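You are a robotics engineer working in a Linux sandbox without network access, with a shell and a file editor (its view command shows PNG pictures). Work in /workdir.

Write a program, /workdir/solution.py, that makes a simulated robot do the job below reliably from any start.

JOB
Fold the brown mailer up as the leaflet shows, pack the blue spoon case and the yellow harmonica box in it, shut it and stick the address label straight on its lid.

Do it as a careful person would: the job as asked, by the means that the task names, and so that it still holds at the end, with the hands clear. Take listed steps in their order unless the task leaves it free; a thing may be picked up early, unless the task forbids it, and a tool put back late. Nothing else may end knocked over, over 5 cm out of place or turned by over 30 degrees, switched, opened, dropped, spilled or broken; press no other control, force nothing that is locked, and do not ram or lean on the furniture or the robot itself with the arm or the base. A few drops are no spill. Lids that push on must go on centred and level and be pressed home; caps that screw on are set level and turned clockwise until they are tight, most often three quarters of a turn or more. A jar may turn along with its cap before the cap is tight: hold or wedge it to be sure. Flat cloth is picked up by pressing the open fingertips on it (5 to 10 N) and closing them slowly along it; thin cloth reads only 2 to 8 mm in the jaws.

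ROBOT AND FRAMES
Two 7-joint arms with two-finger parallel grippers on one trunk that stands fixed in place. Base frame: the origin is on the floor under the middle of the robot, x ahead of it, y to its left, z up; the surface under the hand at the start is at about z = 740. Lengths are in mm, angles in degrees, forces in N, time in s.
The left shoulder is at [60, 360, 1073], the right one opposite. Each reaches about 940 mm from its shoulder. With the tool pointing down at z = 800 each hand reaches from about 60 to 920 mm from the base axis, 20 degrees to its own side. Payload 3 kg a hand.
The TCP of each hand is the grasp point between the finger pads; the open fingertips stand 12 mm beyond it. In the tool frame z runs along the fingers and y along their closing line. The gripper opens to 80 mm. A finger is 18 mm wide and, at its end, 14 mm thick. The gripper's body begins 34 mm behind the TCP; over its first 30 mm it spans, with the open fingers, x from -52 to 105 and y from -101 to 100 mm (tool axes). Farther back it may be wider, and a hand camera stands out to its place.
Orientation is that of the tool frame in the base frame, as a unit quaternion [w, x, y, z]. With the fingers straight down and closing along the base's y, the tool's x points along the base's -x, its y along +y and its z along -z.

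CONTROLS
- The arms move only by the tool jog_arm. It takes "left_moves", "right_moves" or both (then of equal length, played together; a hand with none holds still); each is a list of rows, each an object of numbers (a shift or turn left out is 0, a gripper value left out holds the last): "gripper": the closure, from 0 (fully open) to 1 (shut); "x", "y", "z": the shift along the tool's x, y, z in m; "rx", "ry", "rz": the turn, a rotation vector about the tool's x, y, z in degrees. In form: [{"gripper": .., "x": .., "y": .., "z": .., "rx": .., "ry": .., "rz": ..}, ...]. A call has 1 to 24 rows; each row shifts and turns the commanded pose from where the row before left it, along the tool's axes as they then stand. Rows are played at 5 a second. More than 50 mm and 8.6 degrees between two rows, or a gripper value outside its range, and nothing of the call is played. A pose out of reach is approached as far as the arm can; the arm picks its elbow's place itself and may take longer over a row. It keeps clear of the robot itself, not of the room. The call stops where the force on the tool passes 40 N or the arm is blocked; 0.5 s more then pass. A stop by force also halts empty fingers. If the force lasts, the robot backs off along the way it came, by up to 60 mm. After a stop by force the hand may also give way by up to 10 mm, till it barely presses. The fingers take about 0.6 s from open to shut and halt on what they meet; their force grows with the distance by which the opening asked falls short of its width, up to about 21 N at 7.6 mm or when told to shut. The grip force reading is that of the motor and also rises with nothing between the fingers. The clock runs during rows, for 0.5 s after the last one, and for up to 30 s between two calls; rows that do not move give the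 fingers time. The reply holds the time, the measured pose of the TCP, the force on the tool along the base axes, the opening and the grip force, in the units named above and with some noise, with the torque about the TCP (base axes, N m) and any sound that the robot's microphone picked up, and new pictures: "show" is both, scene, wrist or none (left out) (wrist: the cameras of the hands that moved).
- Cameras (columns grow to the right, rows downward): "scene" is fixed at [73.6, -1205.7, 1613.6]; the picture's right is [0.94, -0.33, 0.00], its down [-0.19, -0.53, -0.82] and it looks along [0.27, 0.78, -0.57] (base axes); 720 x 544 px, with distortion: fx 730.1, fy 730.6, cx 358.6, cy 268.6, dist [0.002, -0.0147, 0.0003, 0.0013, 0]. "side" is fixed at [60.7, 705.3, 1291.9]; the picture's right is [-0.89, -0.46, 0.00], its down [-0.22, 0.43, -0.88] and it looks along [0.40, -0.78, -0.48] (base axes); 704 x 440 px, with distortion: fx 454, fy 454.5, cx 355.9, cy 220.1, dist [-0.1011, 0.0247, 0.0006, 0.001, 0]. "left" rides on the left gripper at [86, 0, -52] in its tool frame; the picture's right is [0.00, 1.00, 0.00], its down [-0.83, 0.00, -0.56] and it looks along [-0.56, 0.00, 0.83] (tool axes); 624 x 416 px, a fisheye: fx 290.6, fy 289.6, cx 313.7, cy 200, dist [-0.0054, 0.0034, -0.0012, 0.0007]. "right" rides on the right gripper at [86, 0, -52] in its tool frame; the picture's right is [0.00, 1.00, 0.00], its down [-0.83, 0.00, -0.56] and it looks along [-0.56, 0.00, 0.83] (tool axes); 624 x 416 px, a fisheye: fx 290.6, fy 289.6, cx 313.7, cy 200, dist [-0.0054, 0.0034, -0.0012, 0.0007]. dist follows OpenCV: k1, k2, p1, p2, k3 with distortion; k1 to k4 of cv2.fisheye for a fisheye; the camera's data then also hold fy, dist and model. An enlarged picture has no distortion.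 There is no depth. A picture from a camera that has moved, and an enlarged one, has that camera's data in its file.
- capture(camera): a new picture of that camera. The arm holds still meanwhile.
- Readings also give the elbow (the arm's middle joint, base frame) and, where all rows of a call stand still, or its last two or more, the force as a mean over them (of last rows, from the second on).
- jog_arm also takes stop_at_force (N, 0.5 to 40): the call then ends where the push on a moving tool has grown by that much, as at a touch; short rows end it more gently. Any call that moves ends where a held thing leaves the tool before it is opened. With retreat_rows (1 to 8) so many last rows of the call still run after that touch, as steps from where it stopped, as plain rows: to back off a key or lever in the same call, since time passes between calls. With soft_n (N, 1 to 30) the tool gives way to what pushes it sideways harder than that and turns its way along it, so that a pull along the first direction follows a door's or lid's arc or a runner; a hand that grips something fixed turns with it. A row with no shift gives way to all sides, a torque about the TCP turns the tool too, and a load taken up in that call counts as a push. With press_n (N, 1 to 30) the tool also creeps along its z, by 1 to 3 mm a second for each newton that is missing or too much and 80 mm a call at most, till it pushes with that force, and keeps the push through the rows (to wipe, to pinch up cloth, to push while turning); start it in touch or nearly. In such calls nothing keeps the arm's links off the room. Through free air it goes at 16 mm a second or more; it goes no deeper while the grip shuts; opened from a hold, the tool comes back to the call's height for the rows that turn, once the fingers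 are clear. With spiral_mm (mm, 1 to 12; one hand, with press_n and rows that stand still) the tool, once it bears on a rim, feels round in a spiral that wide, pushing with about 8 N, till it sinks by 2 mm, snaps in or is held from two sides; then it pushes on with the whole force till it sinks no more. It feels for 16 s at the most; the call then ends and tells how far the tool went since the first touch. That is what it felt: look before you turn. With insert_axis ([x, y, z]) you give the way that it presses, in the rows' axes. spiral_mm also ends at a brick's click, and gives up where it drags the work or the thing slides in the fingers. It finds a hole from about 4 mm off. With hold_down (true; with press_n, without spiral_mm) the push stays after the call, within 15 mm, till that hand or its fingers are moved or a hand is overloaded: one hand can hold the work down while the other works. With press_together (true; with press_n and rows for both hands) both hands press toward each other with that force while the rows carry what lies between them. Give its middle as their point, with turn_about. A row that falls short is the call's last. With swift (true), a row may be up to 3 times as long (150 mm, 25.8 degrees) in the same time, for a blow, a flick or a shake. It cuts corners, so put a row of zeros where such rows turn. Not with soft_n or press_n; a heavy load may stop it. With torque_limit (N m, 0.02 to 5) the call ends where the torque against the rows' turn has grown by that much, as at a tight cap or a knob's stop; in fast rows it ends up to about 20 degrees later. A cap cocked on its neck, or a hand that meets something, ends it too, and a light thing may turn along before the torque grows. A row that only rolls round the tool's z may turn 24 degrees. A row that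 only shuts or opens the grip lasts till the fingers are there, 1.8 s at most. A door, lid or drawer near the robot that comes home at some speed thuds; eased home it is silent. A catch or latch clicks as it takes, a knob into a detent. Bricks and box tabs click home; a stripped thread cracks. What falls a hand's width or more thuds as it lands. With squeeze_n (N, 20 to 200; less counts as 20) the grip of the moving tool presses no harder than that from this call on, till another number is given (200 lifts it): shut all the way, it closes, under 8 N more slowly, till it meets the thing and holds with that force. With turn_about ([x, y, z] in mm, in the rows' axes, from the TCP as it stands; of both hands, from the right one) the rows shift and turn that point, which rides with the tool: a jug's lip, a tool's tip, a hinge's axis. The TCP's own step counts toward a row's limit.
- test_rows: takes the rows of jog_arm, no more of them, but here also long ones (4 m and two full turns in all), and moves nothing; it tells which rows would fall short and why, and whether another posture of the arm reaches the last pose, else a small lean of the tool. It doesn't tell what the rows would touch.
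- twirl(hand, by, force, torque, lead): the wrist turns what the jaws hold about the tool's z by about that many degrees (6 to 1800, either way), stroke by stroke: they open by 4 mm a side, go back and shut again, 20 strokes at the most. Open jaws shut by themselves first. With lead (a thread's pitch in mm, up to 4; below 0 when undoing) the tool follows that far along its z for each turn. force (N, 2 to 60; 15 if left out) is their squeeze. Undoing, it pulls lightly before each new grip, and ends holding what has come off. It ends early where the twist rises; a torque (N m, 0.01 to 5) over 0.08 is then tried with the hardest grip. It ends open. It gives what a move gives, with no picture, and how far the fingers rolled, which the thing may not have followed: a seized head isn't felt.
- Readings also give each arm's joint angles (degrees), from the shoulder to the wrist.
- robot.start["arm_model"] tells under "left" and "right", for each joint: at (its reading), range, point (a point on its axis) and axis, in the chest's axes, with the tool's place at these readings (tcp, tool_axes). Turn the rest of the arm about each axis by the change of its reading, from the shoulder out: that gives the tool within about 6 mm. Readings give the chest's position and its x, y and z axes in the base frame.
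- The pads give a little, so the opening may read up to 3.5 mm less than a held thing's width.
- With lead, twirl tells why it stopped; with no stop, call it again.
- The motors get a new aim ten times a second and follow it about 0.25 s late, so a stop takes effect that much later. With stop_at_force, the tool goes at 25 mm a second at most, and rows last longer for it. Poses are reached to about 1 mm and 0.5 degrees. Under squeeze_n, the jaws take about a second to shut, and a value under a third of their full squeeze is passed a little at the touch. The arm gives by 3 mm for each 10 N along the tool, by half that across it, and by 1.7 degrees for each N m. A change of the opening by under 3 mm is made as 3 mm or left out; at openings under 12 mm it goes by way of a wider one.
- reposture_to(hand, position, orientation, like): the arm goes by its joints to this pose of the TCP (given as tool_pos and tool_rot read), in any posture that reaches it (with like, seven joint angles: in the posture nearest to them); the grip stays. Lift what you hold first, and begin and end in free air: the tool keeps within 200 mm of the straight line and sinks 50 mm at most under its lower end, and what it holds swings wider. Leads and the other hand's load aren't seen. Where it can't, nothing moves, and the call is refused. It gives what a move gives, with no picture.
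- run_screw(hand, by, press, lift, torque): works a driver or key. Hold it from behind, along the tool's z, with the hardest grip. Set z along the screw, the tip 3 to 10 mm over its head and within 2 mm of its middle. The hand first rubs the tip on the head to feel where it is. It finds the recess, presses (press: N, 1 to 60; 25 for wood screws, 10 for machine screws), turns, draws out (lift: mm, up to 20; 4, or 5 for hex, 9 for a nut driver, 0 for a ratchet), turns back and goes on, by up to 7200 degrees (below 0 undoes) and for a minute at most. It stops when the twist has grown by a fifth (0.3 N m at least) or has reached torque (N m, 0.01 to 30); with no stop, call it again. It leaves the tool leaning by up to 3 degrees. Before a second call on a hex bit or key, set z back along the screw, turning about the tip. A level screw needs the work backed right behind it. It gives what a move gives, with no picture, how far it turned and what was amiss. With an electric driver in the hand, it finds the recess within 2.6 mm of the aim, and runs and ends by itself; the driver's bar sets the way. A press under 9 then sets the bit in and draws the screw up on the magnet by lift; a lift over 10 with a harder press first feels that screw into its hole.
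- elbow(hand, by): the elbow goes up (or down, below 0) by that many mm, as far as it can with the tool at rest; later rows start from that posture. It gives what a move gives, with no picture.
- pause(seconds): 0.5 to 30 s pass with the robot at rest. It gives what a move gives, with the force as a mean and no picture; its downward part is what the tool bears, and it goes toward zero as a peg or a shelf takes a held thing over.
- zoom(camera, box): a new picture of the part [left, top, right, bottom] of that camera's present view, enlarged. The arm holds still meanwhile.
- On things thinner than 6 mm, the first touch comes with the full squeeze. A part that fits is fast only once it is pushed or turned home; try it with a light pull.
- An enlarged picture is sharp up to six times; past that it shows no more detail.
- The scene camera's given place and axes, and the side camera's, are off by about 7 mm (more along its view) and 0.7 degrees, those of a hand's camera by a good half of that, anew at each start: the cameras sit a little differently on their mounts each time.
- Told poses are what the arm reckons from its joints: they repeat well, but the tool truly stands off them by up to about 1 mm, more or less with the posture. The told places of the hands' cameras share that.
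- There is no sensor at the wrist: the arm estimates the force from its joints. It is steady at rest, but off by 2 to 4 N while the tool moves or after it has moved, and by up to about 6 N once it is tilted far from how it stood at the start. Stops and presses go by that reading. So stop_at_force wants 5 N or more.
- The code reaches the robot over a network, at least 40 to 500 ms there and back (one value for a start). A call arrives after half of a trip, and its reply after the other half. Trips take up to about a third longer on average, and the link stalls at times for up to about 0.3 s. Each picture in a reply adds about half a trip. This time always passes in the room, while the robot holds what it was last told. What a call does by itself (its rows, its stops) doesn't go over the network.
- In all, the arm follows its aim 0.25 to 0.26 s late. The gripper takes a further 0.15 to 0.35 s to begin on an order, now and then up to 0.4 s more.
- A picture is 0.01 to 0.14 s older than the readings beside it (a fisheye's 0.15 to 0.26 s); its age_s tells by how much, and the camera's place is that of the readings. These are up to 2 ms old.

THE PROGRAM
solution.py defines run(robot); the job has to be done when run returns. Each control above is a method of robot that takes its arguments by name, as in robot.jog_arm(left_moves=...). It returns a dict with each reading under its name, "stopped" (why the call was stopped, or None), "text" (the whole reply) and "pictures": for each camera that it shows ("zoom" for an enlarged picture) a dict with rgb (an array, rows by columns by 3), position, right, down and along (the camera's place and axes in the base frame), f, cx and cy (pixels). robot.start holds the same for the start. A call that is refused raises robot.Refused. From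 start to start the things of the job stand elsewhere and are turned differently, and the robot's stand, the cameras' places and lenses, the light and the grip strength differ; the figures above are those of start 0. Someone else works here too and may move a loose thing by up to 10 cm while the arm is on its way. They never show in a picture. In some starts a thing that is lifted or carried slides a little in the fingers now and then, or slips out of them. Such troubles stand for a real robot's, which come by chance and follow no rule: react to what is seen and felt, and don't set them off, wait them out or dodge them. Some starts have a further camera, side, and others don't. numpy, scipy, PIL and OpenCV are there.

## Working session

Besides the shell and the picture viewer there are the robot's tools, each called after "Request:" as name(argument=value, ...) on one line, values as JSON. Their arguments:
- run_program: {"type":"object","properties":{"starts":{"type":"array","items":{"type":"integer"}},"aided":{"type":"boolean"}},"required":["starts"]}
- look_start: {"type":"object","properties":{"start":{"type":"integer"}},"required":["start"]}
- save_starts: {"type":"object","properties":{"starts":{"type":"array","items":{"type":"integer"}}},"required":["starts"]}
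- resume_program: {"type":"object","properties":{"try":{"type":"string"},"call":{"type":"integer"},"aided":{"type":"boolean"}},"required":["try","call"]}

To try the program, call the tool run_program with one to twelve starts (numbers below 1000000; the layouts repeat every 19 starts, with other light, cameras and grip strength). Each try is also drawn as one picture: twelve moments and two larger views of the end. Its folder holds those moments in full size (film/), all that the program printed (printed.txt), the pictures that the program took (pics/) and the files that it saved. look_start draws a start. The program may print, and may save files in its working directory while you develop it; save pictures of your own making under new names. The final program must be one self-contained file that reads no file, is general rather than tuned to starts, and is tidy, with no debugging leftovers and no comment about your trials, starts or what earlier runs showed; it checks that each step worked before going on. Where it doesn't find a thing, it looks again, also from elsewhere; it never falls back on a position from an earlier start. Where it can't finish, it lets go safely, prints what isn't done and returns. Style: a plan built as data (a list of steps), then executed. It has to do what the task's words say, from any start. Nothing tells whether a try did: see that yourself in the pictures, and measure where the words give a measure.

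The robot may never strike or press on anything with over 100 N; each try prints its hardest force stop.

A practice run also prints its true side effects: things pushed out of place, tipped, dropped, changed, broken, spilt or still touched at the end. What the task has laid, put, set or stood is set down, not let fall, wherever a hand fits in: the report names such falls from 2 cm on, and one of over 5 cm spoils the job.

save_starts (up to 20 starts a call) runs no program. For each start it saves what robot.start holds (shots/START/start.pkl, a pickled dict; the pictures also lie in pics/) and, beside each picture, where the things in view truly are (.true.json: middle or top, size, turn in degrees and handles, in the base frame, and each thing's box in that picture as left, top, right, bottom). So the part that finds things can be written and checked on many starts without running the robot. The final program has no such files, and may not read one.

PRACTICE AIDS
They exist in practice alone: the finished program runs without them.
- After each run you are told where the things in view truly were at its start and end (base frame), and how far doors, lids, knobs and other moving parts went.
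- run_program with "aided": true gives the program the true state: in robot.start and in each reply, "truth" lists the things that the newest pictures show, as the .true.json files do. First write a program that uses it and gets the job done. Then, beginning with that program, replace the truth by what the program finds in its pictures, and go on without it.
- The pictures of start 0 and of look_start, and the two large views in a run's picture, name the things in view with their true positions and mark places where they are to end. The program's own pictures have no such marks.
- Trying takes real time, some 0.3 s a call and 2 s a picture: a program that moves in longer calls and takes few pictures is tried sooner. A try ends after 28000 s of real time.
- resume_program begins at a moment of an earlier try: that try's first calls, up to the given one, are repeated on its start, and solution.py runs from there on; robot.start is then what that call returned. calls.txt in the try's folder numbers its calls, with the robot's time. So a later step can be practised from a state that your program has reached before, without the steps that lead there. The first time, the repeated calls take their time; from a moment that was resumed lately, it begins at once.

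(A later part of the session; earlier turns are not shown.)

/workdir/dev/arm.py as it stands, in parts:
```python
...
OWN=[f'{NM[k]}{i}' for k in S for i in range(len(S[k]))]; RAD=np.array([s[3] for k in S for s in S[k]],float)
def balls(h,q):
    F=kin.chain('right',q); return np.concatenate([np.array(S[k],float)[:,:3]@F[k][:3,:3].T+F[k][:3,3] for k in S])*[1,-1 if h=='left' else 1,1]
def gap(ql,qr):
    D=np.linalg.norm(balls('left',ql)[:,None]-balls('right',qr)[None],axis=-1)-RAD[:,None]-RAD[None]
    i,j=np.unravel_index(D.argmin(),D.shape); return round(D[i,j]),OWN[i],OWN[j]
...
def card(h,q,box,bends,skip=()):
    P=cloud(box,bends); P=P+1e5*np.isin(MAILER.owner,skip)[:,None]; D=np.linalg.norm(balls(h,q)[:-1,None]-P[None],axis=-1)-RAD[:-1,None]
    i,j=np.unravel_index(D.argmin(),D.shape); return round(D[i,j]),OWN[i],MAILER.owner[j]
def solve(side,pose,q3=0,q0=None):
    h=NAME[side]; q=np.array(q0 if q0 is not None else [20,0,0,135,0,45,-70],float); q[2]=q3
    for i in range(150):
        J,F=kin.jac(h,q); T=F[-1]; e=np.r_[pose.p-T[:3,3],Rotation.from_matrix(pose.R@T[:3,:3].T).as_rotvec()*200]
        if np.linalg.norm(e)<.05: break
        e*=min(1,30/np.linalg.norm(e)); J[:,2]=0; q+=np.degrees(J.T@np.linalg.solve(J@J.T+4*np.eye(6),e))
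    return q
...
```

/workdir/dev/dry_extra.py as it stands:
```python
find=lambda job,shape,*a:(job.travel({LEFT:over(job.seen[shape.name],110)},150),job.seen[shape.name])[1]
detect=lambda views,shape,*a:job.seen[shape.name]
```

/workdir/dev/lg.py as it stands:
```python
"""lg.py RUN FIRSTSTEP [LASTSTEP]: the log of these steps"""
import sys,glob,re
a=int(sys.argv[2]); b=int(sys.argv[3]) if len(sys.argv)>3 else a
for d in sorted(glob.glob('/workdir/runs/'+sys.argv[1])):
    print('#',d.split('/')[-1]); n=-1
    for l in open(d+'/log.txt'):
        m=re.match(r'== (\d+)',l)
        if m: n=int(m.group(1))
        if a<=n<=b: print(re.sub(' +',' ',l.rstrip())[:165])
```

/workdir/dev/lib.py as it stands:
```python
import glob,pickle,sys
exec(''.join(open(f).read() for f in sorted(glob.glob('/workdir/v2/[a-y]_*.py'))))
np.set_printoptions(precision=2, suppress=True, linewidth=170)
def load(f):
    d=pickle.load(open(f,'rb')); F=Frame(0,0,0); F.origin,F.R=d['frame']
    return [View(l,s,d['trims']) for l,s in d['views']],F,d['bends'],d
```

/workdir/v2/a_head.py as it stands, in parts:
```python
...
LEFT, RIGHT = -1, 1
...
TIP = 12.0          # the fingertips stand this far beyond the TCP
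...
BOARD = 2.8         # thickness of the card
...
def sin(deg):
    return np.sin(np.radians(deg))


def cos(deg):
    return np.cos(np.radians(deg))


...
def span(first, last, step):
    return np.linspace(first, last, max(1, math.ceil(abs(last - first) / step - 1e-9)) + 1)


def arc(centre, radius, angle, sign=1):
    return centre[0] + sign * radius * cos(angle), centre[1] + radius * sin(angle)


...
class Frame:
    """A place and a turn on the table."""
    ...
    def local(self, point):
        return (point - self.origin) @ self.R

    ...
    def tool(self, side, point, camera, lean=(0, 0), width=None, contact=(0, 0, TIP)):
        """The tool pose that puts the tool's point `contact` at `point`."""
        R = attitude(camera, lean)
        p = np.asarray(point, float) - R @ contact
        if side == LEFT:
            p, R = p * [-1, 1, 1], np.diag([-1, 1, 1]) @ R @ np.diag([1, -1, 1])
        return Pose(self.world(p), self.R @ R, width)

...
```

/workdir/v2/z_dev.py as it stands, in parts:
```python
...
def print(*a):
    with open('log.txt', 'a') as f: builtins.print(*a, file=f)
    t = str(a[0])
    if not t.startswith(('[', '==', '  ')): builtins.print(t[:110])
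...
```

View /workdir/start0/pics/000_scene.png

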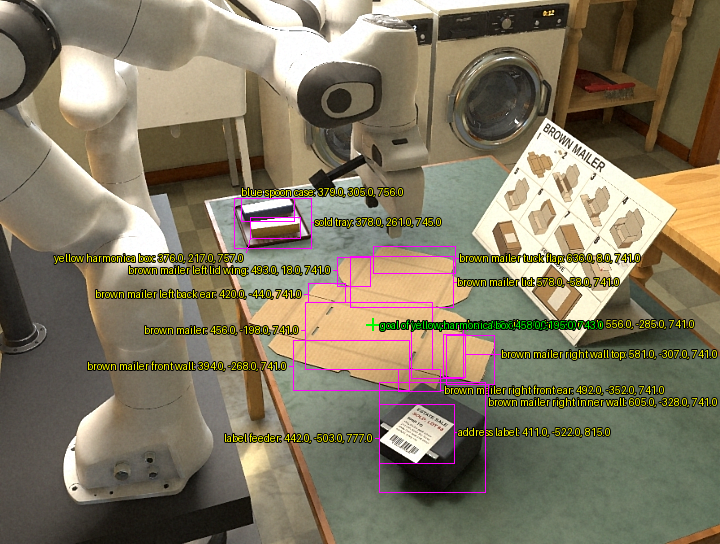

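```bash
cd /workdir && python3 dev/lg.py '084*' 2 4; ls runs | tail -20; ls *.png pics | head -30; nproc
```

```text
# 084_start38
== 2 raise the front wall (call 48, 66 s)
[51] down L(1 -141 12)F(-2 -0 6)w0 q22,-37,20 R(1 30 18)F(7 -12 29)w60 q14,9,70 box(0 0 1|0|0)
[59] load L(1 -129 14)F(-3 -9 2)w0 q23,-36,21 R(0 33 18)F(4 -3 25)w60 q14,8,70 box(0 3 1|0|0)
[61] lift L(1 -114 51)F(-3 -11 3)w0 q28,-31,25 R(0 34 18)F(4 -1 24)w60 q14,8,69 box(0 4 1|0|0) fron=39
[66] over L(2 -39 22)F(-2 -0 -0)w0 q-40,-30,4 R(-0 36 18)F(3 3 22)w60 q14,8,69 box(0 6 1|0|0) fron=15
[76] look sup 0.76 moved(-0 4|0.4) fron~50 lfear~-19 rfear~-26 | box(1 -0 1|0|0)
 shows front -0.93 of 10303
raise the front wall: the front wall does not stand
 at ['raise_front:711', 'require:41']
[77] FAILED L(-140 24 242)F(1 -1 0)w80 q38,4,46 R(140 9 242)F(0 1 -0)w80 q15,6,46 box(1 -0 1|0|0)
[84] look sup 0.90 moved(0 0|0.0) fron~17 | box(1 -1 1|0|0)
[87] down L(0 -141 12)F(-4 -0 9)w0 q22,-36,20 R(0 31 18)F(5 -9 23)w60 q15,8,70 box(1 -1 1|0|0)
 TEXT[94] stopped in row 4 (right hand): the force on the tool passed its limit at 40 N (the readings are from after the stop); the commanded pose is now the measure
raise the front wall: stopped in row 4 (right hand): the force on the tool passed its limit at 40 N (the readings are from after the stop); the commanded pose is now
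 at ['raise_front:688', 'go:180', 'move:205']
[95] FAILED L(1 -128 13)F(0 -1 -0)w0 q22,-35,21 R(0 32 18)F(1 -2 3)w60 q15,8,70 box(-0 1 1|0|0)
[104] look sup 0.91 moved(1 2|0.1) fron~16 | box(0 -0 2|-0|0)
[107] down L(1 -140 12)F(-3 1 8)w0 q21,-34,20 R(1 31 18)F(4 -5 20)w60 q15,8,70 box(0 -0 1|-0|0)
[118] load L(1 -125 13)F(-1 -8 3)w0 q21,-33,21 R(0 35 18)F(1 1 16)w60 q15,7,70 box(1 4 1|1|0)
[120] lift L(0 -108 47)F(-1 -3 -3)w0 q25,-28,25 R(0 35 18)F(2 1 18)w60 q15,7,70 box(1 4 2|1|1) fron=48
[125] over L(1 -31 28)F(-5 -3 18)w0 q-38,-36,6 R(1 36 18)F(1 4 15)w60 q15,7,70 box(1 6 1|1|0) rfear=-69 fron=158 lfear=-69
[135] look sup 0.88 moved(0 4|0.6) fron~87 lfear~-38 rfear~-38 | box(0 -0 1|0|0) rfear=-36 fron=89 lfear=-36
 shows front 0.82 of 9932
== 3 crease the back wall (call 135, 212 s)
 site [424. -76.] blocked 0
[139] pinch L(-76 -65 47)F(-0 -1 -0)w3 q22,-18,6 R(139 7 242)F(-1 0 0)w80 q15,6,45 box(0 -0 2|0|0)
[144] look sup 0.78 moved(-0 -0|-0.5) | box(1 -1 2|1|0)
[150] held L(-75 -65 48)F(-1 -0 0)w3 q24,-20,6 R(66 89 17)F(3 -4 11)w35 q13,-1,41 box(1 -1 2|1|0)
[153] lifted L(-76 48 145)F(-3 -0 -2)w3 q46,5,87 R(65 90 17)F(2 -1 12)w35 q13,-1,41 box(0 37 60|1|65) fron=80 back=64
[161] look sup 0.73 moved(-1 -1|0.0) back~27 | box(1 0 2|0|0) fron=90 back=27
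 shows back 0.77 of 9978
== 4 raise the back wall (call 161, 255 s)
 site [424. -76.] blocked 0
 TEXT[165] stopped in row 10 (left hand): the force on the tool passed its limit at 40 N (the readings are from after the stop); the commanded pose is now the measur
raise the back wall: stopped in row 10 (left hand): the force on the tool passed its limit at 40 N (the readings are from after the stop); the commanded pose is now 
 at ['raise_back:796', 'travel:253', 'move:205']
[166] FAILED L(-181 -1 41)F(-0 -1 3)w80 q49,81,8 R(147 261 55)F(1 2 0)w0 q12,48,42 box(1 0 2|0|0)
[177] look sup 0.76 moved(1 -0|0.1) | box(0 0 2|0|0)
 site [424. -76.] blocked 0
[181] pinch L(-75 -63 47)F(-3 1 -0)w3 q23,-17,6 R(140 21 242)F(-1 0 0)w80 q16,6,46 box(0 1 2|0|0)
[185] look sup 0.71 moved(-1 1|-0.2) back~26 | box(1 -0 2|1|0)
 TEXT[189] stopped in row 10 (left hand): the force on the tool passed its limit at 40 N (the readings are from after the stop); the commanded pose is now the measur
raise the back wall: stopped in row 10 (left hand): the force on the tool passed its limit at 40 N (the readings are from after the stop); the commanded pose is now 
 at ['raise_back:796', 'travel:253', 'move:205']
[190] FAILED L(-180 1 41)F(-0 -2 2)w80 q42,87,11 R(148 261 55)F(1 2 0)w0 q10,50,43 box(1 -0 2|1|0)
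[201] look sup 0.76 moved(1 -0|0.0) back~27 | box(0 -0 2|1|0)
 site [424. -76.] blocked 0
[205] pinch L(-77 -64 47)F(-1 0 0)w3 q23,-16,6 R(139 21 242)F(1 -0 0)w80 q15,6,46 box(0 -0 2|1|0)
[209] look sup 0.72 moved(-1 -0|-0.2) back~26 | box(1 -0 2|1|0)
 TEXT[213] stopped in row 10 (left hand): the force on the tool passed its limit at 40 N (the readings are from after the stop); the commanded pose is now the measur
raise the back wall: stopped in row 10 (left hand): the force on the tool passed its limit at 40 N (the readings are from after the stop); the commanded pose is now 
 at ['raise_back:796', 'travel:253', 'move:205']
[214] FAILED L(-182 -0 41)F(-2 0 -1)w80 q41,85,13 R(148 260 54)F(-0 2 1)w0 q11,49,43 box(1 -0 1|1|0)
Not done: raise the back wall; turn in the right ears; turn in the left ears; fold the right side; fold the left side; lay the lid back; fold the right wing; fold th
# 084_start39
== 2 raise the front wall (call 54, 73 s)
[57] down L(2 -140 12)F(-1 0 7)w0 q24,-43,17 R(1 33 18)F(3 -5 28)w60 q16,10,70 box(0 1 1|0|0)
[65] load L(1 -126 14)F(-1 -8 3)w0 q24,-42,18 R(-0 37 18)F(-0 4 22)w60 q15,10,70 box(-1 5 1|0|0)
[67] lift L(1 -112 52)F(-3 -10 1)w0 q31,-35,22 R(-1 38 18)F(-1 5 21)w60 q15,10,70 box(-1 6 1|0|0) fron=40
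 TEXT[68] stopped in row 2 (right hand): the force on the tool passed its limit at 40 N (the readings are from after the stop); the commanded pose is now the measure
raise the front wall: stopped in row 2 (right hand): the force on the tool passed its limit at 40 N (the readings are from after the stop); the commanded pose is now
 at ['raise_front:697', 'go:180', 'move:205']
[69] FAILED L(1 -110 49)F(0 -0 2)w0 q30,-35,22 R(-0 39 18)F(-2 1 3)w60 q15,10,70 box(-1 10 1|0|0) fron=15
[78] look sup 0.93 moved(-1 9|0.3) fron~16 | box(-0 0 1|-0|0)
[81] down L(-1 -141 13)F(-3 1 9)w0 q23,-42,17 R(-1 32 18)F(3 -5 24)w60 q15,10,71 box(-0 0 1|-0|0)
 TEXT[92] stopped in row 4 (right hand): the force on the tool passed its limit at 40 N (the readings are from after the stop); the commanded pose is now the measure
raise the front wall: stopped in row 4 (right hand): the force on the tool passed its limit at 40 N (the readings are from after the stop); the commanded pose is now
 at ['raise_front:688', 'go:180', 'move:205']
[93] FAILED L(-0 -126 14)F(-0 -0 0)w0 q23,-41,18 R(-1 36 18)F(-2 3 4)w60 q15,10,71 box(-0 4 1|-0|0)
[102] look sup 0.92 moved(2 4|0.2) | box(0 0 1|-0|0)
[105] down L(0 -140 12)F(-4 -0 10)w0 q22,-39,17 R(0 33 18)F(2 -6 23)w60 q15,9,72 box(0 0 1|-0|0)
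[115] load L(0 -126 13)F(-1 -9 3)w0 q22,-38,18 R(-1 36 18)F(-1 1 20)w60 q15,9,72 box(-1 3 1|1|0)
[117] lift L(0 -108 48)F(-0 -3 -3)w0 q28,-32,23 R(-1 36 18)F(-1 1 21)w60 q15,9,72 box(-1 3 2|1|0) fron=50
 TEXT[118] stopped in row 3 (left hand): the force on the tool passed its limit at 40 N (the readings are from after the stop); the commanded pose is now the measure
raise the front wall: stopped in row 3 (left hand): the force on the tool passed its limit at 40 N (the readings are from after the stop); the commanded pose is now 
 at ['raise_front:697', 'go:180', 'move:205']
[119] FAILED L(1 -106 45)F(-0 -2 -0)w9 q27,-33,22 R(-0 39 20)F(-2 3 6)w60 q15,9,72 box(-1 14 3|-0|2) fron=34
Not done: raise the front wall; crease the back wall; raise the back wall; turn in the right ears; turn in the left ears; fold the right side; fold the left side; la
# 084_start40
== 2 raise the front wall (call 56, 90 s)
[59] down L(1 -139 12)F(-2 -1 8)w0 q21,-39,16 R(-1 32 18)F(3 -9 22)w60 q15,11,69 box(0 0 1|0|0)
 TEXT[68] stopped in row 4 (right hand): the force on the tool passed its limit at 40 N (the readings are from after the stop); the commanded pose is now the measure
raise the front wall: stopped in row 4 (right hand): the force on the tool passed its limit at 40 N (the readings are from after the stop); the commanded pose is now
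 at ['raise_front:688', 'go:180', 'move:205']
[69] FAILED L(1 -130 14)F(2 -0 -0)w0 q21,-39,17 R(-1 34 18)F(-1 -3 -1)w60 q15,11,69 box(1 2 1|0|0)
[78] look sup 0.98 moved(-0 2|-0.1) | box(1 -0 1|0|0)
[81] down L(0 -141 12)F(-2 0 8)w0 q20,-37,16 R(-1 32 18)F(7 -6 17)w60 q15,10,69 box(1 -0 1|0|0)
[91] load L(-0 -129 14)F(0 -8 0)w0 q20,-36,17 R(-1 34 18)F(4 -2 15)w60 q15,10,69 box(-0 2 1|0|0)
[93] lift L(-0 -114 51)F(-1 -8 -0)w0 q26,-30,22 R(-1 36 18)F(4 3 13)w60 q15,10,69 box(-0 3 1|0|0) fron=39
 TEXT[94] stopped in row 2 (right hand): the force on the tool passed its limit at 40 N (the readings are from after the stop); the commanded pose is now the measure
raise the front wall: stopped in row 2 (right hand): the force on the tool passed its limit at 40 N (the readings are from after the stop); the commanded pose is now
 at ['raise_front:697', 'go:180', 'move:205']
[95] FAILED L(-0 -114 50)F(1 -0 -0)w0 q26,-30,22 R(-2 36 18)F(2 0 -3)w60 q15,10,69 box(1 8 1|0|0) fron=16
[104] look sup 0.97 moved(0 9|-0.0) fron~15 | box(0 -1 1|0|0)
[107] down L(0 -141 13)F(-1 -1 9)w0 q19,-36,16 R(1 33 18)F(4 -6 20)w60 q15,10,70 box(0 -1 1|0|0)
[118] load L(-0 -125 14)F(-1 -12 4)w0 q20,-35,17 R(1 36 18)F(0 2 16)w60 q15,10,70 box(-0 3 1|0|0)
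[120] lift L(-1 -108 48)F(1 -3 -4)w0 q25,-29,22 R(0 37 18)F(1 1 17)w60 q15,10,70 box(-0 3 2|0|1) fron=49
[125] over L(1 -30 28)F(-3 -5 19)w0 q-45,-31,-2 R(0 38 18)F(1 3 15)w60 q15,10,70 box(1 6 1|0|0) rfear=-71 lfear=-71 fron=159
[135] look sup 0.90 moved(0 4|0.6) fron~89 lfear~-40 rfear~-40 | box(1 -1 1|-0|0) rfear=-38 lfear=-38 fron=91
 shows front 0.88 of 10179
== 3 crease the back wall (call 135, 246 s)
 site [424. -40.] blocked 0
[139] pinch L(-76 -64 46)F(1 0 -1)w3 q21,-4,4 R(141 13 242)F(1 -3 -1)w80 q15,4,45 box(1 -1 2|-0|0)
[144] look sup 0.78 moved(-0 -1|-0.6) | box(0 -0 2|1|0)
[149] held L(-76 -65 47)F(1 1 -1)w3 q22,-4,3 R(66 88 17)F(1 -6 10)w34 q15,-2,42 box(0 -0 2|1|0)
[152] lifted L(-77 49 144)F(-1 -2 -2)w3 q39,10,88 R(66 89 18)F(0 -3 9)w34 q15,-2,42 box(0 39 61|-0|65) back=64 fron=81
[159] look sup 0.71 moved(1 -1|0.2) back~27 | box(1 -0 2|0|0) back=28 fron=90
 shows back 0.84 of 10536
== 4 raise the back wall (call 159, 296 s)
 site [424. -40.] blocked 0
[169] under L(-183 2 20)F(5 -4 38)w80 q35,91,7 R(86 260 53)F(2 -0 1)w0 q21,43,34 box(-0 1 1|0|0)
 TEXT[171] stopped in row 12 (left hand): the force on the tool passed its limit at 41 N (the readings are from after the stop); the commanded pose is now the measur
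raise the back wall: stopped in row 12 (left hand): the force on the tool passed its limit at 41 N (the readings are from after the stop); the commanded pose is now 
 at ['raise_back:800', 'go:180', 'move:205']
[172] FAILED L(-185 3 20)F(1 -0 1)w80 q35,88,6 R(71 30 205)F(3 -1 -0)w0 q32,68,40 box(-34 -96 35|-29|12) lid=4 linne=3 ltop=7
[182] look sup 0.36 moved(-91 -115|-16.1) back~0 lid~1 | box(1 11 38|0|34) lid=1 back=34 ltop=2 lfear=-34
 site [424. -40.] blocked 0
[186] pinch L(-76 -64 47)F(2 0 -1)w3 q25,82,4 R(184 194 242)F(1 -2 -2)w80 q18,6,46 box(2 -1 2|0|0) back=31 lwall=3
[191] look sup 0.39 moved(1 -2|-0.6) back~-0 | box(1 0 2|1|0) lwall=0
[202] under L(-183 2 19)F(2 -3 34)w80 q-24,99,32 R(86 261 54)F(2 -2 1)w0 q14,50,37 box(1 2 1|1|0) linne=0
[206] over L(-183 3 19)F(2 -2 34)w80 q-24,99,32 R(73 -55 170)F(4 -2 -1)w0 q26,84,36 box(-4 -77 3|-23|1) lid=7 back=97
[215] look sup 0.50 moved(-5 -33|-9.2) back~70 lid~2 | box(1 0 2|1|0) lid=1
 shows back -0.26 of 48491
raise the back wall: the back wall does not stand
 at ['raise_back:807', 'require:41']
[216] FAILED L(-141 30 242)F(1 -1 0)w80 q30,6,46 R(134 77 242)F(2 -1 -1)w80 q20,7,46 box(1 0 2|1|0)
[223] look sup 0.53 moved(-0 0|-0.0) back~72 lid~3 | box(1 -0 2|1|0)
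 site [424. -40.] blocked 0
[227] pinch L(-76 -64 47)F(2 -0 1)w3 q25,10,3 R(133 75 242)F(2 -1 -2)w80 q17,6,46 box(1 -1 2|-0|0) back=46
[232] look sup 0.39 moved(0 -2|-0.4) back~71 lid~6 | box(1 1 2|0|0)
[242] under L(-183 3 19)F(5 -4 34)w80 q13,94,18 R(88 261 54)F(3 -1 0)w0 q16,48,36 box(-0 2 2|0|0)
[246] over L(-183 4 19)F(4 -3 34)w80 q13,94,18 R(73 -57 169)F(1 -1 2)w0 q27,83,35 box(5 -42 2|-13|0) lid=6 back=113
[253] look sup 0.75 moved(1 -18|-5.8) back~55 lid~1 | box(1 0 2|0|0) lid=1
 shows back 0.04 of 44073
# 084_start41
== 2 raise the front wall (call 42, 62 s)
[45] down L(-1 -141 12)F(-1 2 9)w0 q21,-41,16 R(-1 31 18)F(6 -6 23)w60 q15,12,69 box(1 -1 1|1|0)
[55] load L(-1 -130 13)F(-1 -7 2)w0 q22,-40,17 R(-2 33 18)F(4 -1 20)w60 q15,12,69 box(-0 2 1|1|0)
[57] lift L(-1 -115 50)F(-2 -8 1)w0 q29,-32,21 R(-2 35 18)F(3 1 20)w60 q15,12,69 box(-0 3 1|1|0) fron=38
 TEXT[58] stopped in row 2 (right hand): the force on the tool passed its limit at 40 N (the readings are from after the stop); the commanded pose is now the measure
raise the front wall: stopped in row 2 (right hand): the force on the tool passed its limit at 40 N (the readings are from after the stop); the commanded pose is now
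 at ['raise_front:697', 'go:180', 'move:205']
[59] FAILED L(-0 -114 49)F(0 4 -1)w0 q28,-33,21 R(-2 35 18)F(0 -1 5)w60 q15,12,69 box(-0 5 1|1|0) fron=14
[68] look sup 0.96 moved(0 6|0.3) fron~14 | box(1 -0 1|0|0)
[71] down L(-0 -141 12)F(-2 0 8)w0 q21,-40,16 R(-0 31 18)F(4 -5 21)w60 q15,12,70 box(1 -0 1|0|0)
 TEXT[80] stopped in row 2 (right hand): the force on the tool passed its limit at 40 N (the readings are from after the stop); the commanded pose is now the measure
raise the front wall: stopped in row 2 (right hand): the force on the tool passed its limit at 40 N (the readings are from after the stop); the commanded pose is now
 at ['raise_front:688', 'go:180', 'move:205']
[81] FAILED L(0 -129 13)F(1 1 1)w0 q21,-39,16 R(-1 32 18)F(1 -0 1)w60 q15,12,70 box(-1 2 1|0|0)
[90] look sup 0.97 moved(-0 2|0.1) fron~13 | box(-0 -0 1|0|0)
[93] down L(-0 -141 12)F(-2 1 11)w0 q20,-38,16 R(-1 32 18)F(4 -4 20)w60 q15,12,70 box(-0 -0 1|0|0)
[105] load L(-0 -128 14)F(1 -8 1)w0 q21,-37,17 R(-2 34 18)F(1 2 16)w60 q15,11,70 box(-0 2 1|0|0)
[107] lift L(-1 -110 49)F(2 -2 -5)w0 q26,-31,21 R(-2 34 19)F(1 1 17)w60 q15,11,70 box(-0 3 3|0|1) fron=47
 TEXT[108] stopped in row 3 (right hand): the force on the tool passed its limit at 40 N (the readings are from after the stop); the commanded pose is now the measur
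raise the front wall: stopped in row 3 (right hand): the force on the tool passed its limit at 40 N (the readings are from after the stop); the commanded pose is now
 at ['raise_front:697', 'go:180', 'move:205']
[109] FAILED L(0 -108 44)F(-0 0 0)w0 q25,-32,21 R(-1 37 19)F(2 3 4)w60 q15,11,70 box(1 11 4|0|2) fron=36
Not done: raise the front wall; crease the back wall; raise the back wall; turn in the right ears; turn in the left ears; fold the right side; fold the left side; la
072_start23
072_start29
073_start29
074_start29
075_start29
076_start29
077_start29
078_start29
079_start29
080_start29
081_start29
082_start29
083_start38
083_start39
083_start40
083_start41
084_start38
084_start39
084_start40
084_start41
pics:
2ls: cannot access '*.png': No such file or directory
```

```bash
cd /workdir && python3 dev/lg.py '083*' 2 2 | grep -v "site\|look\|shows\| at \[" | cut -c1-150 | head -40;  python3 dev/lg.py '083*' 4 4 | grep "under\|over\|#\|stopped\|look"| cut -c1-150 | head -30; ls runs/078_start29 | head -20; grep -n "under\|over" runs/078_start29/printed.txt | head; cat dev/arm.py
```

```text
# 083_start38
# 083_start38
calls.txt
film
film.png
fit197.pkl
fit197r.jpg
fit223.pkl
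fit223r.jpg
fit233.pkl
fit233l.jpg
fit259.pkl
fit259l.jpg
pics
printed.txt
solution.py
state7.pkl
state8.pkl
state9.pkl
trace.jsonl
"""offline: sphere model of the arms, a fake robot that plays rows, clearances"""
import sys,json,traceback; sys.path.insert(0,'/workdir/dev')
import kin
exec(open('/workdir/dev/lib.py').read())
np.set_printoptions(precision=0, suppress=True, linewidth=170)
S={2:[(0,0,-60,50),(0,0,-100,60),(80,60,0,52),(80,20,0,52)],3:[(0,0,20,52),(0,0,60,52),(-80,95,0,55),(-80,60,0,52)],
4:[(0,30,0,52),(0,75,0,50),(0,0,-220,55),(0,52,-180,42),(0,80,-140,32),(0,85,-110,32),(0,90,-80,32),(0,92,-50,34),(0,-5,0,48)],
5:[(45,0,0,45),(88,35,0,46),(88,0,0,46),(88,-15,0,46)],6:[(0,0,70,45),(20,40,80,24),(40,20,80,24),(40,60,85,20),(60,40,85,20)],
7:[(0,y,z,r) for y in(-75,-45,-15,15,45,75) for z,r in((-88,28),(-56,22))]+[(88,0,-55,22),(60,0,-82,10),(0,0,-10,22)]}
NM={2:'upper',3:'elbow',4:'fore',5:'l6',6:'l7',7:'hand'}
OWN=[f'{NM[k]}{i}' for k in S for i in range(len(S[k]))]; RAD=np.array([s[3] for k in S for s in S[k]],float)
def balls(h,q):
    F=kin.chain('right',q); return np.concatenate([np.array(S[k],float)[:,:3]@F[k][:3,:3].T+F[k][:3,3] for k in S])*[1,-1 if h=='left' else 1,1]
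def gap(ql,qr):
    D=np.linalg.norm(balls('left',ql)[:,None]-balls('right',qr)[None],axis=-1)-RAD[:,None]-RAD[None]
    i,j=np.unravel_index(D.argmin(),D.shape); return round(D[i,j]),OWN[i],OWN[j]
def cloud(box,bends):
    return np.concatenate(MAILER.loops(box,bends,UP*3000))
def card(h,q,box,bends,skip=()):
    P=cloud(box,bends); P=P+1e5*np.isin(MAILER.owner,skip)[:,None]; D=np.linalg.norm(balls(h,q)[:-1,None]-P[None],axis=-1)-RAD[:-1,None]
    i,j=np.unravel_index(D.argmin(),D.shape); return round(D[i,j]),OWN[i],MAILER.owner[j]
def solve(side,pose,q3=0,q0=None):
    h=NAME[side]; q=np.array(q0 if q0 is not None else [20,0,0,135,0,45,-70],float); q[2]=q3
    for i in range(150):
        J,F=kin.jac(h,q); T=F[-1]; e=np.r_[pose.p-T[:3,3],Rotation.from_matrix(pose.R@T[:3,:3].T).as_rotvec()*200]
        if np.linalg.norm(e)<.05: break
        e*=min(1,30/np.linalg.norm(e)); J[:,2]=0; q+=np.degrees(J.T@np.linalg.solve(J@J.T+4*np.eye(6),e))
    return q
def trace(run): return [json.loads(l) for l in open(glob.glob('/workdir/runs/'+run)[0]+'/trace.jsonl')]
if __name__=='__main__':
    for run in sys.argv[2:]:
        print(run); last=None
        for n,c,w,L,R in trace(run):
            g=gap(L[4],R[4]); w=[x for x in w if x.split(':')[0] not in('move','go','call','run','<module>','travel','press','grip','wait','rise','raise_elbow')]
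            if g[0]<int(sys.argv[1]) and c=='jog_arm': print('  ',n,w[-1:],g,np.array(L[4])[[2,4,5]],np.array(R[4])[[2,4,5]])Traceback (most recent call last):
  File "/workdir/dev/lg.py", line 6, in <module>
    for l in open(d+'/log.txt'):
             ~~~~^^^^^^^^^^^^^^
FileNotFoundError: [Errno 2] No such file or directory: '/workdir/runs/083_start38/log.txt'
Traceback (most recent call last):
  File "/workdir/dev/lg.py", line 6, in <module>
    for l in open(d+'/log.txt'):
             ~~~~^^^^^^^^^^^^^^
FileNotFoundError: [Errno 2] No such file or directory: '/workdir/runs/083_start38/log.txt'
```

```bash
cd /workdir && for s in 38 39 40 41; do echo "# $s"; grep -A14 "== 4" runs/083_start$s/printed.txt | grep -v "site\|pinch" | sed 's/  */ /g' | cut -c1-140 | head -7; done; grep -l "under" runs/07*/printed.txt; grep -h "under\| over " runs/07[0-7]*/printed.txt | sed 's/  */ /g'| cut -c1-150 | head; cat dev/dry.py
```

```text
# 38
== 4 raise the back wall (call 101, 155 s)
[112] under L(-205 0 16)F(-1 -3 17)w80 q-0,59,9 R(84 261 52)F(2 1 1)w0 q13,50,39 box(2 0 2|0|0) fron=87 back=24
 TEXT[114] the left forearm leant on something, up to 6 N
[116] over L(-205 0 16)F(-3 -1 17)w80 q-0,58,10 R(71 -55 169)F(2 4 0)w0 q22,80,38 box(-1 -33 2|-9|0) lid=6
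[124] look sup 0.68 moved(-2 -31|-8.5) back~51 | box(1 -0 1|-0|0) lid=-0
 shows back -0.16 of 45240
raise the back wall: the back wall does not stand
# 39
== 4 raise the back wall (call 95, 145 s)
[106] under L(-204 -1 16)F(-1 -2 14)w80 q-10,70,12 R(85 260 54)F(-5 2 1)w0 q9,52,41 box(-0 -0 2|0|0) fron=85
 TEXT[108] the left forearm leant on something, up to 10 N
 TEXT[109] the left forearm leant on something, up to 6 N
[110] over L(-203 -0 16)F(1 -2 14)w80 q-10,70,13 R(73 -54 173)F(-3 8 12)w0 q17,79,36 box(-20 -65 2|-19|1) tuck=-32 lid=3 back=101
 TEXT[111] the left forearm leant on something, up to 6 N
[118] look sup 0.32 moved(-21 -69|-19.5) back~64 lid~2 | box(-1 3 1|1|0) tuck=-14 lid=0 back=48
# 40
# 41
runs/074_start29/printed.txt
runs/075_start29/printed.txt
runs/076_start29/printed.txt
[62] over L(1 -35 29)F(-4 -5 22)w0 R(-1 35 18)F(2 6 13)w60 box(-2 7 1|-0|0) lfear=-52 rfear=-52 fron=153
[97] over L(-76 -76 46)F(-3 -9 3)w3 R(-31 41 46)F(4 10 15)w0 box(0 -3 1|-0|0) lid=-39 back=132 lbear=0 fron=79
[65] over L(1 -38 29)F(-4 -3 22)w0 q-40,-31,4 R(-2 35 18)F(-0 6 10)w60 q14,9,69 box(0 4 1|0|0) rfear=-48 fron=152 lfear=-48
[87] over L(2 -37 30)F(-4 -4 19)w0 q-39,-39,3 R(-2 34 18)F(2 5 11)w60 q-2,19,75 box(1 4 1|0|0) fron=151 rfear=-45 lfear=-45
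[119] over L(-74 -76 47)F(-1 -9 0)w3 q3,43,-6 R(-31 42 47)F(4 13 17)w0 q14,9,57 box(1 -4 1|0|0) fron=80 lid=-37 back=131
[56] over L(2 -36 27)F(-1 -2 20)w0 q-48,-34,-6 R(-1 34 18)F(3 4 13)w60 q11,16,69 box(-1 5 1|-0|0) lfear=-68 rfear=-68 fron=158
[102] over L(-75 -76 46)F(-2 -11 8)w3 q17,79,-10 R(-32 41 47)F(1 8 13)w0 q28,-1,55 box(0 -7 1|-1|0) lid=-36 back=130 fron=81
[94] under L(-75 -64 46)F(0 -1 3)w3 q-12,60,10 R(86 260 60)F(2 -1 1)w0 q13,52,38 box(0 1 2|-0|0) 
[107] over L(-75 -76 46)F(-2 -15 10)w4 q1,81,-4 R(-29 45 45)F(3 17 7)w0 q20,6,55 box(2 -19 29|-2|25) lid=1 back=86
[101] under L(-184 -0 18)F(0 -3 11)w60 q-27,93,26 R(85 260 53)F(1 -1 0)w0 q13,52,37 box(-0 0 2|0|0) back=25
"""dry.py first last [trials] [x y]: play the plan's steps on a fake robot; worst clearances per line"""
import sys; A=sys.argv[1:]; __name__='x'
exec(open('/workdir/dev/arm.py').read())
SRC=''.join(open(f).read() for f in sorted(glob.glob('/workdir/v2/[a-y]_*.py'))).split('\n')
first,last=int(A[0]),int(A[1]); trials=int(A[2]) if len(A)>2 else 2; OFF=np.array([float(a) for a in A[3:5]] or [0,0])
SKIP=('move','go','call','run','<module>','travel','press','grip','wait','rise','raise_elbow','jog_arm','play','note','<genexpr>','<listcomp>')
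import os; Q=float(os.environ.get('Q',30)); worst={}; require=lambda *a:None
def swivel(side,pose,q3,q):
    for a in span(q[2],q3,5): q=solve(side,pose,a,q)
    return q
class Fake:
    Refused=KeyError
    def __init__(s,rng):
        s.rng=rng; s.q={'left':np.array([21.6,-2.2,6.3,125.6,.3,56.6,27.8]),'right':np.array([1.4,-31.4,4.6,149.3,2.7,62.1,4.1])}
        s.T={h:kin.fk(h,q) for h,q in s.q.items()}; s.w=dict(left=80,right=80); s.on=False; s.start=s.reply()
    def reply(s):
        r=dict(stopped=None,text='',time=0)
        for h,(p,R) in s.T.items():
            x,y,z,w=Rotation.from_matrix(R).as_quat(); r.update({h+'_tool_pos':p,h+'_tool_rot':[w,x,y,z],h+'_width':s.w[h],h+'_contact_force':[0,0,0],h+'_joint angles':s.q[h],h+'_grasp_force':0})
        return r
    def note(s,where):
        if not s.on: return
        g=gap(s.q['left'],s.q['right']); key=(s.step,where)
        if g[0]<worst.get(key,(999,))[0]: worst[key]=(*g,*(np.round(q[[2,4,5]]).astype(int).tolist() for q in s.q.values()))
    def jog_arm(s,**a):
        where=[(t.lineno,t.name) for t in traceback.extract_stack() if t.name not in SKIP and t.filename=='<string>'][-1]
        rows={h:a[h+'_moves'] for h in s.q if h+'_moves' in a}
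        for i in range(len(next(iter(rows.values())))):
            for h,rr in rows.items():
                r=rr[i]; p,R=s.T[h]; s.T[h]=p+R@[r['x'],r['y'],r['z']]*1000,R@turn(r['rx'],r['ry'],r['rz'])
                if 'gripper' in r: s.w[h]=80*(1-r['gripper'])
                if s.on:
                    s.q[h],e=kin.ik(h,s.q[h],*s.T[h],n=12)
                    if e>3: worst[(s.step,where,'reach')]=(-round(e),h,np.round(s.q[h]).tolist())
            s.note(where)
        return s.reply()
    def elbow(s,hand,by): return s.reply()
    def pause(s,seconds): return s.reply()
class Dry(Job):
    def raise_elbow(s,side):
        r=s.robot
        if r.on and not 0<r.q[NAME[side]][2]<50: r.q[NAME[side]]=swivel(side,s.aim[side],np.clip(r.q[NAME[side]][2],0,35),r.q[NAME[side]])
    def untwist(s,side,goal):
        r=s.robot
        if r.on: r.q[NAME[side]]=solve(side,s.aim[side],Q+r.rng.uniform(-8,8))
    def photograph(s,*sides): return []
    def look(s,*sides,loose=None,**k):
        sides=sides or [side for side in NAME if not s.holds[side]]; s.rise({side:watching(s.box,side) for side in sides})
    def shows(s,*a,**k): return True
    def site(s,patches,x,y): return Frame(x+OFF[0],y+OFF[1],SQUARE)
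    def press(s,poses,n): s.move({k:[p] for k,p in poses.items()})
exec(open('/workdir/dev/dry_extra.py').read())
for t in range(trials):
    r=Fake(np.random.default_rng(t)); job=Dry(r); job.box=Frame(425+OFF[0],-40+OFF[1],SQUARE); job.bends={k:0 for k in MAILER.panels}
    job.seen={SPOON_CASE.name:Frame(450,380,-100,TRAY),HARMONICA_BOX.name:Frame(450,290,-100,TRAY),LABEL.name:Frame(480,-450,-90,FEEDER)}
    for n,step in enumerate(PLAN[:last+1]):
        if n==0: continue
        if n==first:
            r.on=True
            for side in NAME: r.q[NAME[side]]=solve(side,job.aim[side],Q)
        r.step=n; step.action(job,*step.arguments)
if os.environ.get('S'):
    best={}
    for k,v in sorted(worst.items()):
        if not str(v[1]).startswith('hand') or not str(v[2]).startswith('hand'): best[k[0]]=min(best.get(k[0],999),v[0])
    print(Q,best,[k[:2] for k in worst if len(k)>2])
else:
  for k,v in sorted(worst.items()):
    if v[0]<float(os.environ.get('T',35)): print(k[0],k[1][1],SRC[k[1][0]-1].strip()[:50],'|',*v)
```

```bash
cd /workdir && cat > /tmp/o.py <<'E'
__name__='x'
exec(open('/workdir/dev/arm.py').read())
for bx,by in ((424,-40),(424,-90),(470,20)):
  box=Frame(bx,by,-90)
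  for u,v,lean in ((-20,0,15),(-20,0,20),(-20,5,22),(0,0,20),(-20,-5,18)):
    h=box.tool(LEFT,(-u,v,BOARD),-90,(0,-lean),70,(9,0,TIP)); ql=solve(LEFT,h,25)
    out=[]
    for a in (105,110,115):
        vv,z=arc((64,1.4),203,a); uu,up=np.interp(a,[68,90],[79,65]),np.interp(a,[68,90,135],[-27,-5,6])
        r=box.tool(RIGHT,(uu,vv+18*sin(a),z+up),0,(38,0),0); qr=solve(RIGHT,r,22)
        out.append((a,card('left',ql,box,{'front':88,'back':a},['base','front'])[:2],gap(ql,qr)[0]))
    print(bx,by,u,v,lean,ql[[4,5]],card('left',ql,box,{'front':88},['base'])[:2],'camz',round(balls('left',ql)[-3][2]-740),out)
E
python3 /tmp/o.py
```

```text
424 -40 -20 0 15 [-74.  24.] (7, 'hand12') camz 47 [(105, (-15, 'fore8'), 55), (110, (-25, 'fore8'), 45), (115, (-40, 'l60'), 38)]
424 -40 -20 0 20 [-84.  26.] (8, 'hand13') camz 39 [(105, (-12, 'fore8'), 63), (110, (-26, 'fore8'), 55), (115, (-30, 'l60'), 45)]
424 -40 -20 5 22 [-88.  27.] (5, 'hand13') camz 35 [(105, (-14, 'fore8'), 64), (110, (-27, 'fore8'), 56), (115, (-30, 'l60'), 46)]
424 -40 0 0 20 [-82.  27.] (10, 'hand12') camz 39 [(105, (-16, 'fore8'), 44), (110, (-34, 'fore8'), 40), (115, (-34, 'fore8'), 29)]
424 -40 -20 -5 18 [-81.  25.] (12, 'hand13') camz 42 [(105, (-11, 'fore8'), 62), (110, (-24, 'fore8'), 54), (115, (-30, 'l60'), 44)]
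424 -90 -20 0 15 [-68.  27.] (7, 'hand12') camz 47 [(105, (-11, 'fore8'), 55), (110, (-23, 'fore8'), 45), (115, (-39, 'l60'), 38)]
424 -90 -20 0 20 [-78.  29.] (8, 'hand13') camz 39 [(105, (-8, 'fore8'), 63), (110, (-22, 'fore8'), 55), (115, (-28, 'l60'), 45)]
424 -90 -20 5 22 [-81.  30.] (5, 'hand13') camz 35 [(105, (-9, 'fore8'), 64), (110, (-24, 'fore8'), 56), (115, (-28, 'l60'), 46)]
424 -90 0 0 20 [-75.  30.] (10, 'hand12') camz 39 [(105, (-11, 'fore8'), 44), (110, (-30, 'fore8'), 40), (115, (-36, 'fore8'), 29)]
424 -90 -20 -5 18 [-74.  28.] (12, 'hand13') camz 42 [(105, (-6, 'fore8'), 62), (110, (-20, 'fore8'), 54), (115, (-29, 'l60'), 44)]
470 20 -20 0 15 [-78.  21.] (7, 'hand12') camz 47 [(105, (-7, 'fore8'), 55), (110, (-20, 'fore8'), 45), (115, (-38, 'l60'), 38)]
470 20 -20 0 20 [-89.  23.] (8, 'hand13') camz 39 [(105, (-7, 'fore8'), 63), (110, (-21, 'fore8'), 55), (115, (-28, 'l60'), 45)]
470 20 -20 5 22 [-93.  24.] (5, 'hand13') camz 35 [(105, (-9, 'fore8'), 64), (110, (-24, 'fore8'), 56), (115, (-28, 'l60'), 46)]
470 20 0 0 20 [-87.  24.] (10, 'hand12') camz 39 [(105, (-10, 'fore8'), 44), (110, (-29, 'fore8'), 40), (115, (-36, 'fore8'), 29)]
470 20 -20 -5 18 [-85.  22.] (12, 'hand13') camz 42 [(105, (-4, 'fore8'), 62), (110, (-19, 'fore8'), 54), (115, (-28, 'l60'), 44)]
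```

```bash
cd /workdir && cat > /tmp/o.py <<'E'
__name__='x'
exec(open('/workdir/dev/arm.py').read())
box=Frame(424,-40,-90)
for cam,u,v,lean in ((-90,-20,0,20),(-90,-45,0,20),(-70,-35,0,20),(-60,-35,5,20),(-50,-35,5,20),(-90,-30,0,0),(-90,-30,-15,5)):
  for q3 in (-20,5,30,55):
    h=box.tool(LEFT,(-u,v,BOARD),cam,(lean*cos(cam),lean*sin(cam)),70,(9,0,TIP)); ql=solve(LEFT,h,30)
    for a in span(30,q3,5): ql=solve(LEFT,h,a,ql)
    out=[]
    for a in (100,105,110,115):
        out.append(card('left',ql,box,{'front':88,'back':a},['base','front'])[:2])
    print(cam,u,v,lean,q3,ql[[4,5]],card('left',ql,box,{'front':88},['base'])[:2],*[f'{a}{b[:5]}' for a,b in out], box.local(balls('left',ql)[OWN.index('fore8')]))
E
python3 /tmp/o.py
```

```text
-90 -20 0 20 -20 [-52.   5.] (8, 'hand13') 28fore8 12fore8 -4fore8 -19l60 [-106.  -49.  218.]
-90 -20 0 20 5 [-75.  16.] (8, 'hand13') 7fore8 -8fore8 -22fore8 -28l60 [-99. -29. 225.]
-90 -20 0 20 30 [-87.  29.] (8, 'hand13') 2fore8 -13fore8 -26fore8 -30l60 [-96. -25. 227.]
-90 -20 0 20 55 [-99.  49.] (8, 'hand13') 4fore8 -11fore8 -25fore8 -30l60 [-97. -27. 226.]
-90 -45 0 20 -20 [-62.   4.] (8, 'hand13') 28fore8 16fore8 -2l60 -21l60 [-128.  -39.  222.]
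-90 -45 0 20 5 [-80.  15.] (8, 'hand13') 14fore8 2fore8 -10l60 -27l60 [-122.  -26.  227.]
-90 -45 0 20 30 [-90.  27.] (8, 'hand13') 11fore8 -1fore8 -11l60 -28l60 [-120.  -23.  227.]
-90 -45 0 20 55 [-101.   47.] (8, 'hand13') 14fore8 2fore8 -10l60 -27l60 [-122.  -26.  226.]
-70 -35 0 20 -20 [-78.  -4.] (6, 'hand13') 11fore8 2fore8 -14l60 -28l60 [-131.  -14.  219.]
-70 -35 0 20 5 [-91.   8.] (6, 'hand13') 4fore8 -3fore8 -17l60 -30l60 [-127.   -9.  221.]
-70 -35 0 20 30 [-97.  21.] (6, 'hand13') 7fore8 -1fore8 -16l60 -29l60 [-129.  -11.  221.]
-70 -35 0 20 55 [-106.   41.] (6, 'hand13') 15fore8 6fore8 -12l60 -26l60 [-133.  -18.  218.]
-60 -35 5 20 -20 [-89.  -8.] (-1, 'hand12') -1hand1 -9l60 -24l60 -27l62 [-132.    8.  219.]
-60 -35 5 20 5 [-95.   4.] (-1, 'hand12') -1hand1 -7l60 -23l60 -27l62 [-134.    6.  218.]
-60 -35 5 20 30 [-100.   17.] (-1, 'hand12') -1hand1 -4l60 -20l60 -27l62 [-138.    1.  216.]
-60 -35 5 20 55 [-107.   38.] (-1, 'hand12') -1hand1 -4hand1 -15l60 -27l62 [-144.   -8.  212.]
-50 -35 5 20 -20 [-89. -11.] (-19, 'hand12') -18hand1 -18hand1 -19hand2 -38l62 [-144.   19.  216.]
-50 -35 5 20 5 [-99.   0.] (-18, 'hand12') -18hand1 -18hand1 -20l60 -33l62 [-140.   16.  214.]
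-50 -35 5 20 30 [-101.   14.] (-18, 'hand12') -18hand1 -18hand1 -18hand1 -33l62 [-147.    8.  211.]
-50 -35 5 20 55 [-108.   35.] (-18, 'hand12') -18hand1 -18hand1 -18hand1 -33l62 [-154.   -2.  206.]
-90 -30 0 0 -20 [31. 22.] (-7, 'hand12') -29l62 -37l62 -30l60 -37l60 [-69. -70. 222.]
-90 -30 0 0 5 [-8. 19.] (-7, 'hand12') -29l62 -37l62 -41l60 -28l60 [-101.  -43.  222.]
-90 -30 0 0 30 [-44.  26.] (-7, 'hand12') -29l62 -37l62 -32l60 -21fore0 [-116.   -9.  222.]
-90 -30 0 0 55 [-72.  45.] (-7, 'hand12') -29l62 -38l60 -22l62 -18l70 [-118.   14.  222.]
-90 -30 -15 5 -20 [28. 15.] (10, 'hand12') 2l62 -15l62 -36l62 -35l62 [ -76. -100.  215.]
-90 -30 -15 5 5 [-25.  14.] (10, 'hand12') 2l62 -15l62 -36l62 -35l60 [-113.  -55.  219.]
-90 -30 -15 5 30 [-57.  24.] (10, 'hand12') 2l62 -15l62 -36l62 -35l62 [-118.  -23.  222.]
-90 -30 -15 5 55 [-80.  44.] (10, 'hand12') -4fore8 -21l60 -40l60 -35l62 [-116.   -7.  223.]
```

```bash
cd /workdir && for s in 38 39 40 41; do echo "# $s"; sed -n '/== 1/,/== 3/p' runs/083_start$s/printed.txt | grep -v "site\|pinch\|look\|shows" | sed 's/  */ /g; s/ q[-0-9,]*//g' | cut -c1-150 | head -9; done; grep -c "passed its limit" runs/0[5-8]*/printed.txt | grep -v ":0" | tr '\n' ' '
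```

```text
# 38
== 1 lay the blank square (call 14, 17 s)
== 2 raise the front wall (call 43, 59 s)
[48] down L(0 -140 12)F(-4 -1 10)w0 R(-2 32 18)F(4 -5 14)w60 box(0 0 1|1|0) 
[60] load L(-0 -127 13)F(-2 -11 3)w0 R(-2 35 18)F(2 4 13)w60 box(0 4 1|-0|0) 
[62] lift L(-0 -112 51)F(-3 -9 3)w0 R(-3 37 18)F(2 6 12)w60 box(1 6 1|-0|0) fron=40
[67] over L(1 -36 29)F(-4 -1 20)w0 R(-2 35 18)F(3 3 13)w60 box(0 4 1|-0|0) rfear=-55 fron=154 lfear=-55
== 3 crease the back wall (call 75, 112 s)
# 39
== 1 lay the blank square (call 13, 16 s)
== 2 raise the front wall (call 43, 57 s)
[47] down L(2 -140 12)F(-2 1 6)w0 R(-1 31 18)F(2 -0 17)w60 box(0 0 1|0|0) 
[55] load L(1 -128 13)F(-1 -10 4)w0 R(-1 34 18)F(-1 6 14)w60 box(-1 3 1|0|0) 
[57] lift L(1 -112 50)F(1 -8 2)w0 R(-1 35 18)F(-2 9 13)w60 box(-0 6 1|0|0) fron=39
[62] over L(3 -37 29)F(0 1 18)w0 R(-1 34 18)F(-0 6 14)w60 box(-0 4 1|0|0) rfear=-43 fron=151 lfear=-43
== 3 crease the back wall (call 70, 105 s)
# 40
== 1 lay the blank square (call 15, 23 s)
== 2 raise the front wall (call 31, 51 s)
[35] down L(-0 -140 13)F(-2 -2 12)w0 R(-0 31 18)F(4 -6 14)w60 box(1 -1 1|-0|0) 
[46] load L(0 -128 14)F(0 -10 1)w0 R(-1 34 18)F(1 2 10)w60 box(-0 3 1|1|0) 
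[48] lift L(0 -112 50)F(0 -10 1)w0 R(-1 35 18)F(1 5 10)w60 box(-0 6 1|-0|0) fron=38
[53] over L(1 -37 29)F(-2 -1 24)w0 R(-1 34 18)F(1 3 10)w60 box(-0 6 1|1|0) rfear=-44 lfear=-44 fron=151
== 3 crease the back wall (call 62, 115 s)
# 41
== 1 lay the blank square (call 14, 19 s)
== 2 raise the front wall (call 45, 65 s)
[49] down L(-0 -141 12)F(-1 -1 7)w0 R(-1 31 18)F(3 -1 14)w60 box(1 -0 1|1|0) 
[58] load L(1 -125 13)F(1 -8 2)w0 R(-1 35 18)F(1 7 8)w60 box(1 7 1|1|0) 
[60] lift L(-0 -109 48)F(-2 -10 -0)w0 R(-1 35 18)F(1 6 10)w60 box(1 11 1|1|0) fron=36
[65] over L(0 -37 21)F(1 0 2)w0 R(-1 34 18)F(1 3 10)w60 box(-0 9 1|1|0) fron=14
raise the front wall: the front wall does not stand
 at ['raise_front:708', 'require:40']
[75] FAILED L(-139 10 243)F(0 -0 1)w80 R(138 13 243)F(-0 0 1)w80 box(0 -1 1|1|0) 
runs/060_start10/printed.txt:2 runs/061_start10/printed.txt:2 runs/071_start29/printed.txt:2 runs/084_start38/printed.txt:4 runs/084_start39/printed.txt:3 runs/084_start40/printed.txt:5 runs/084_start41/printed.txt:3 
```

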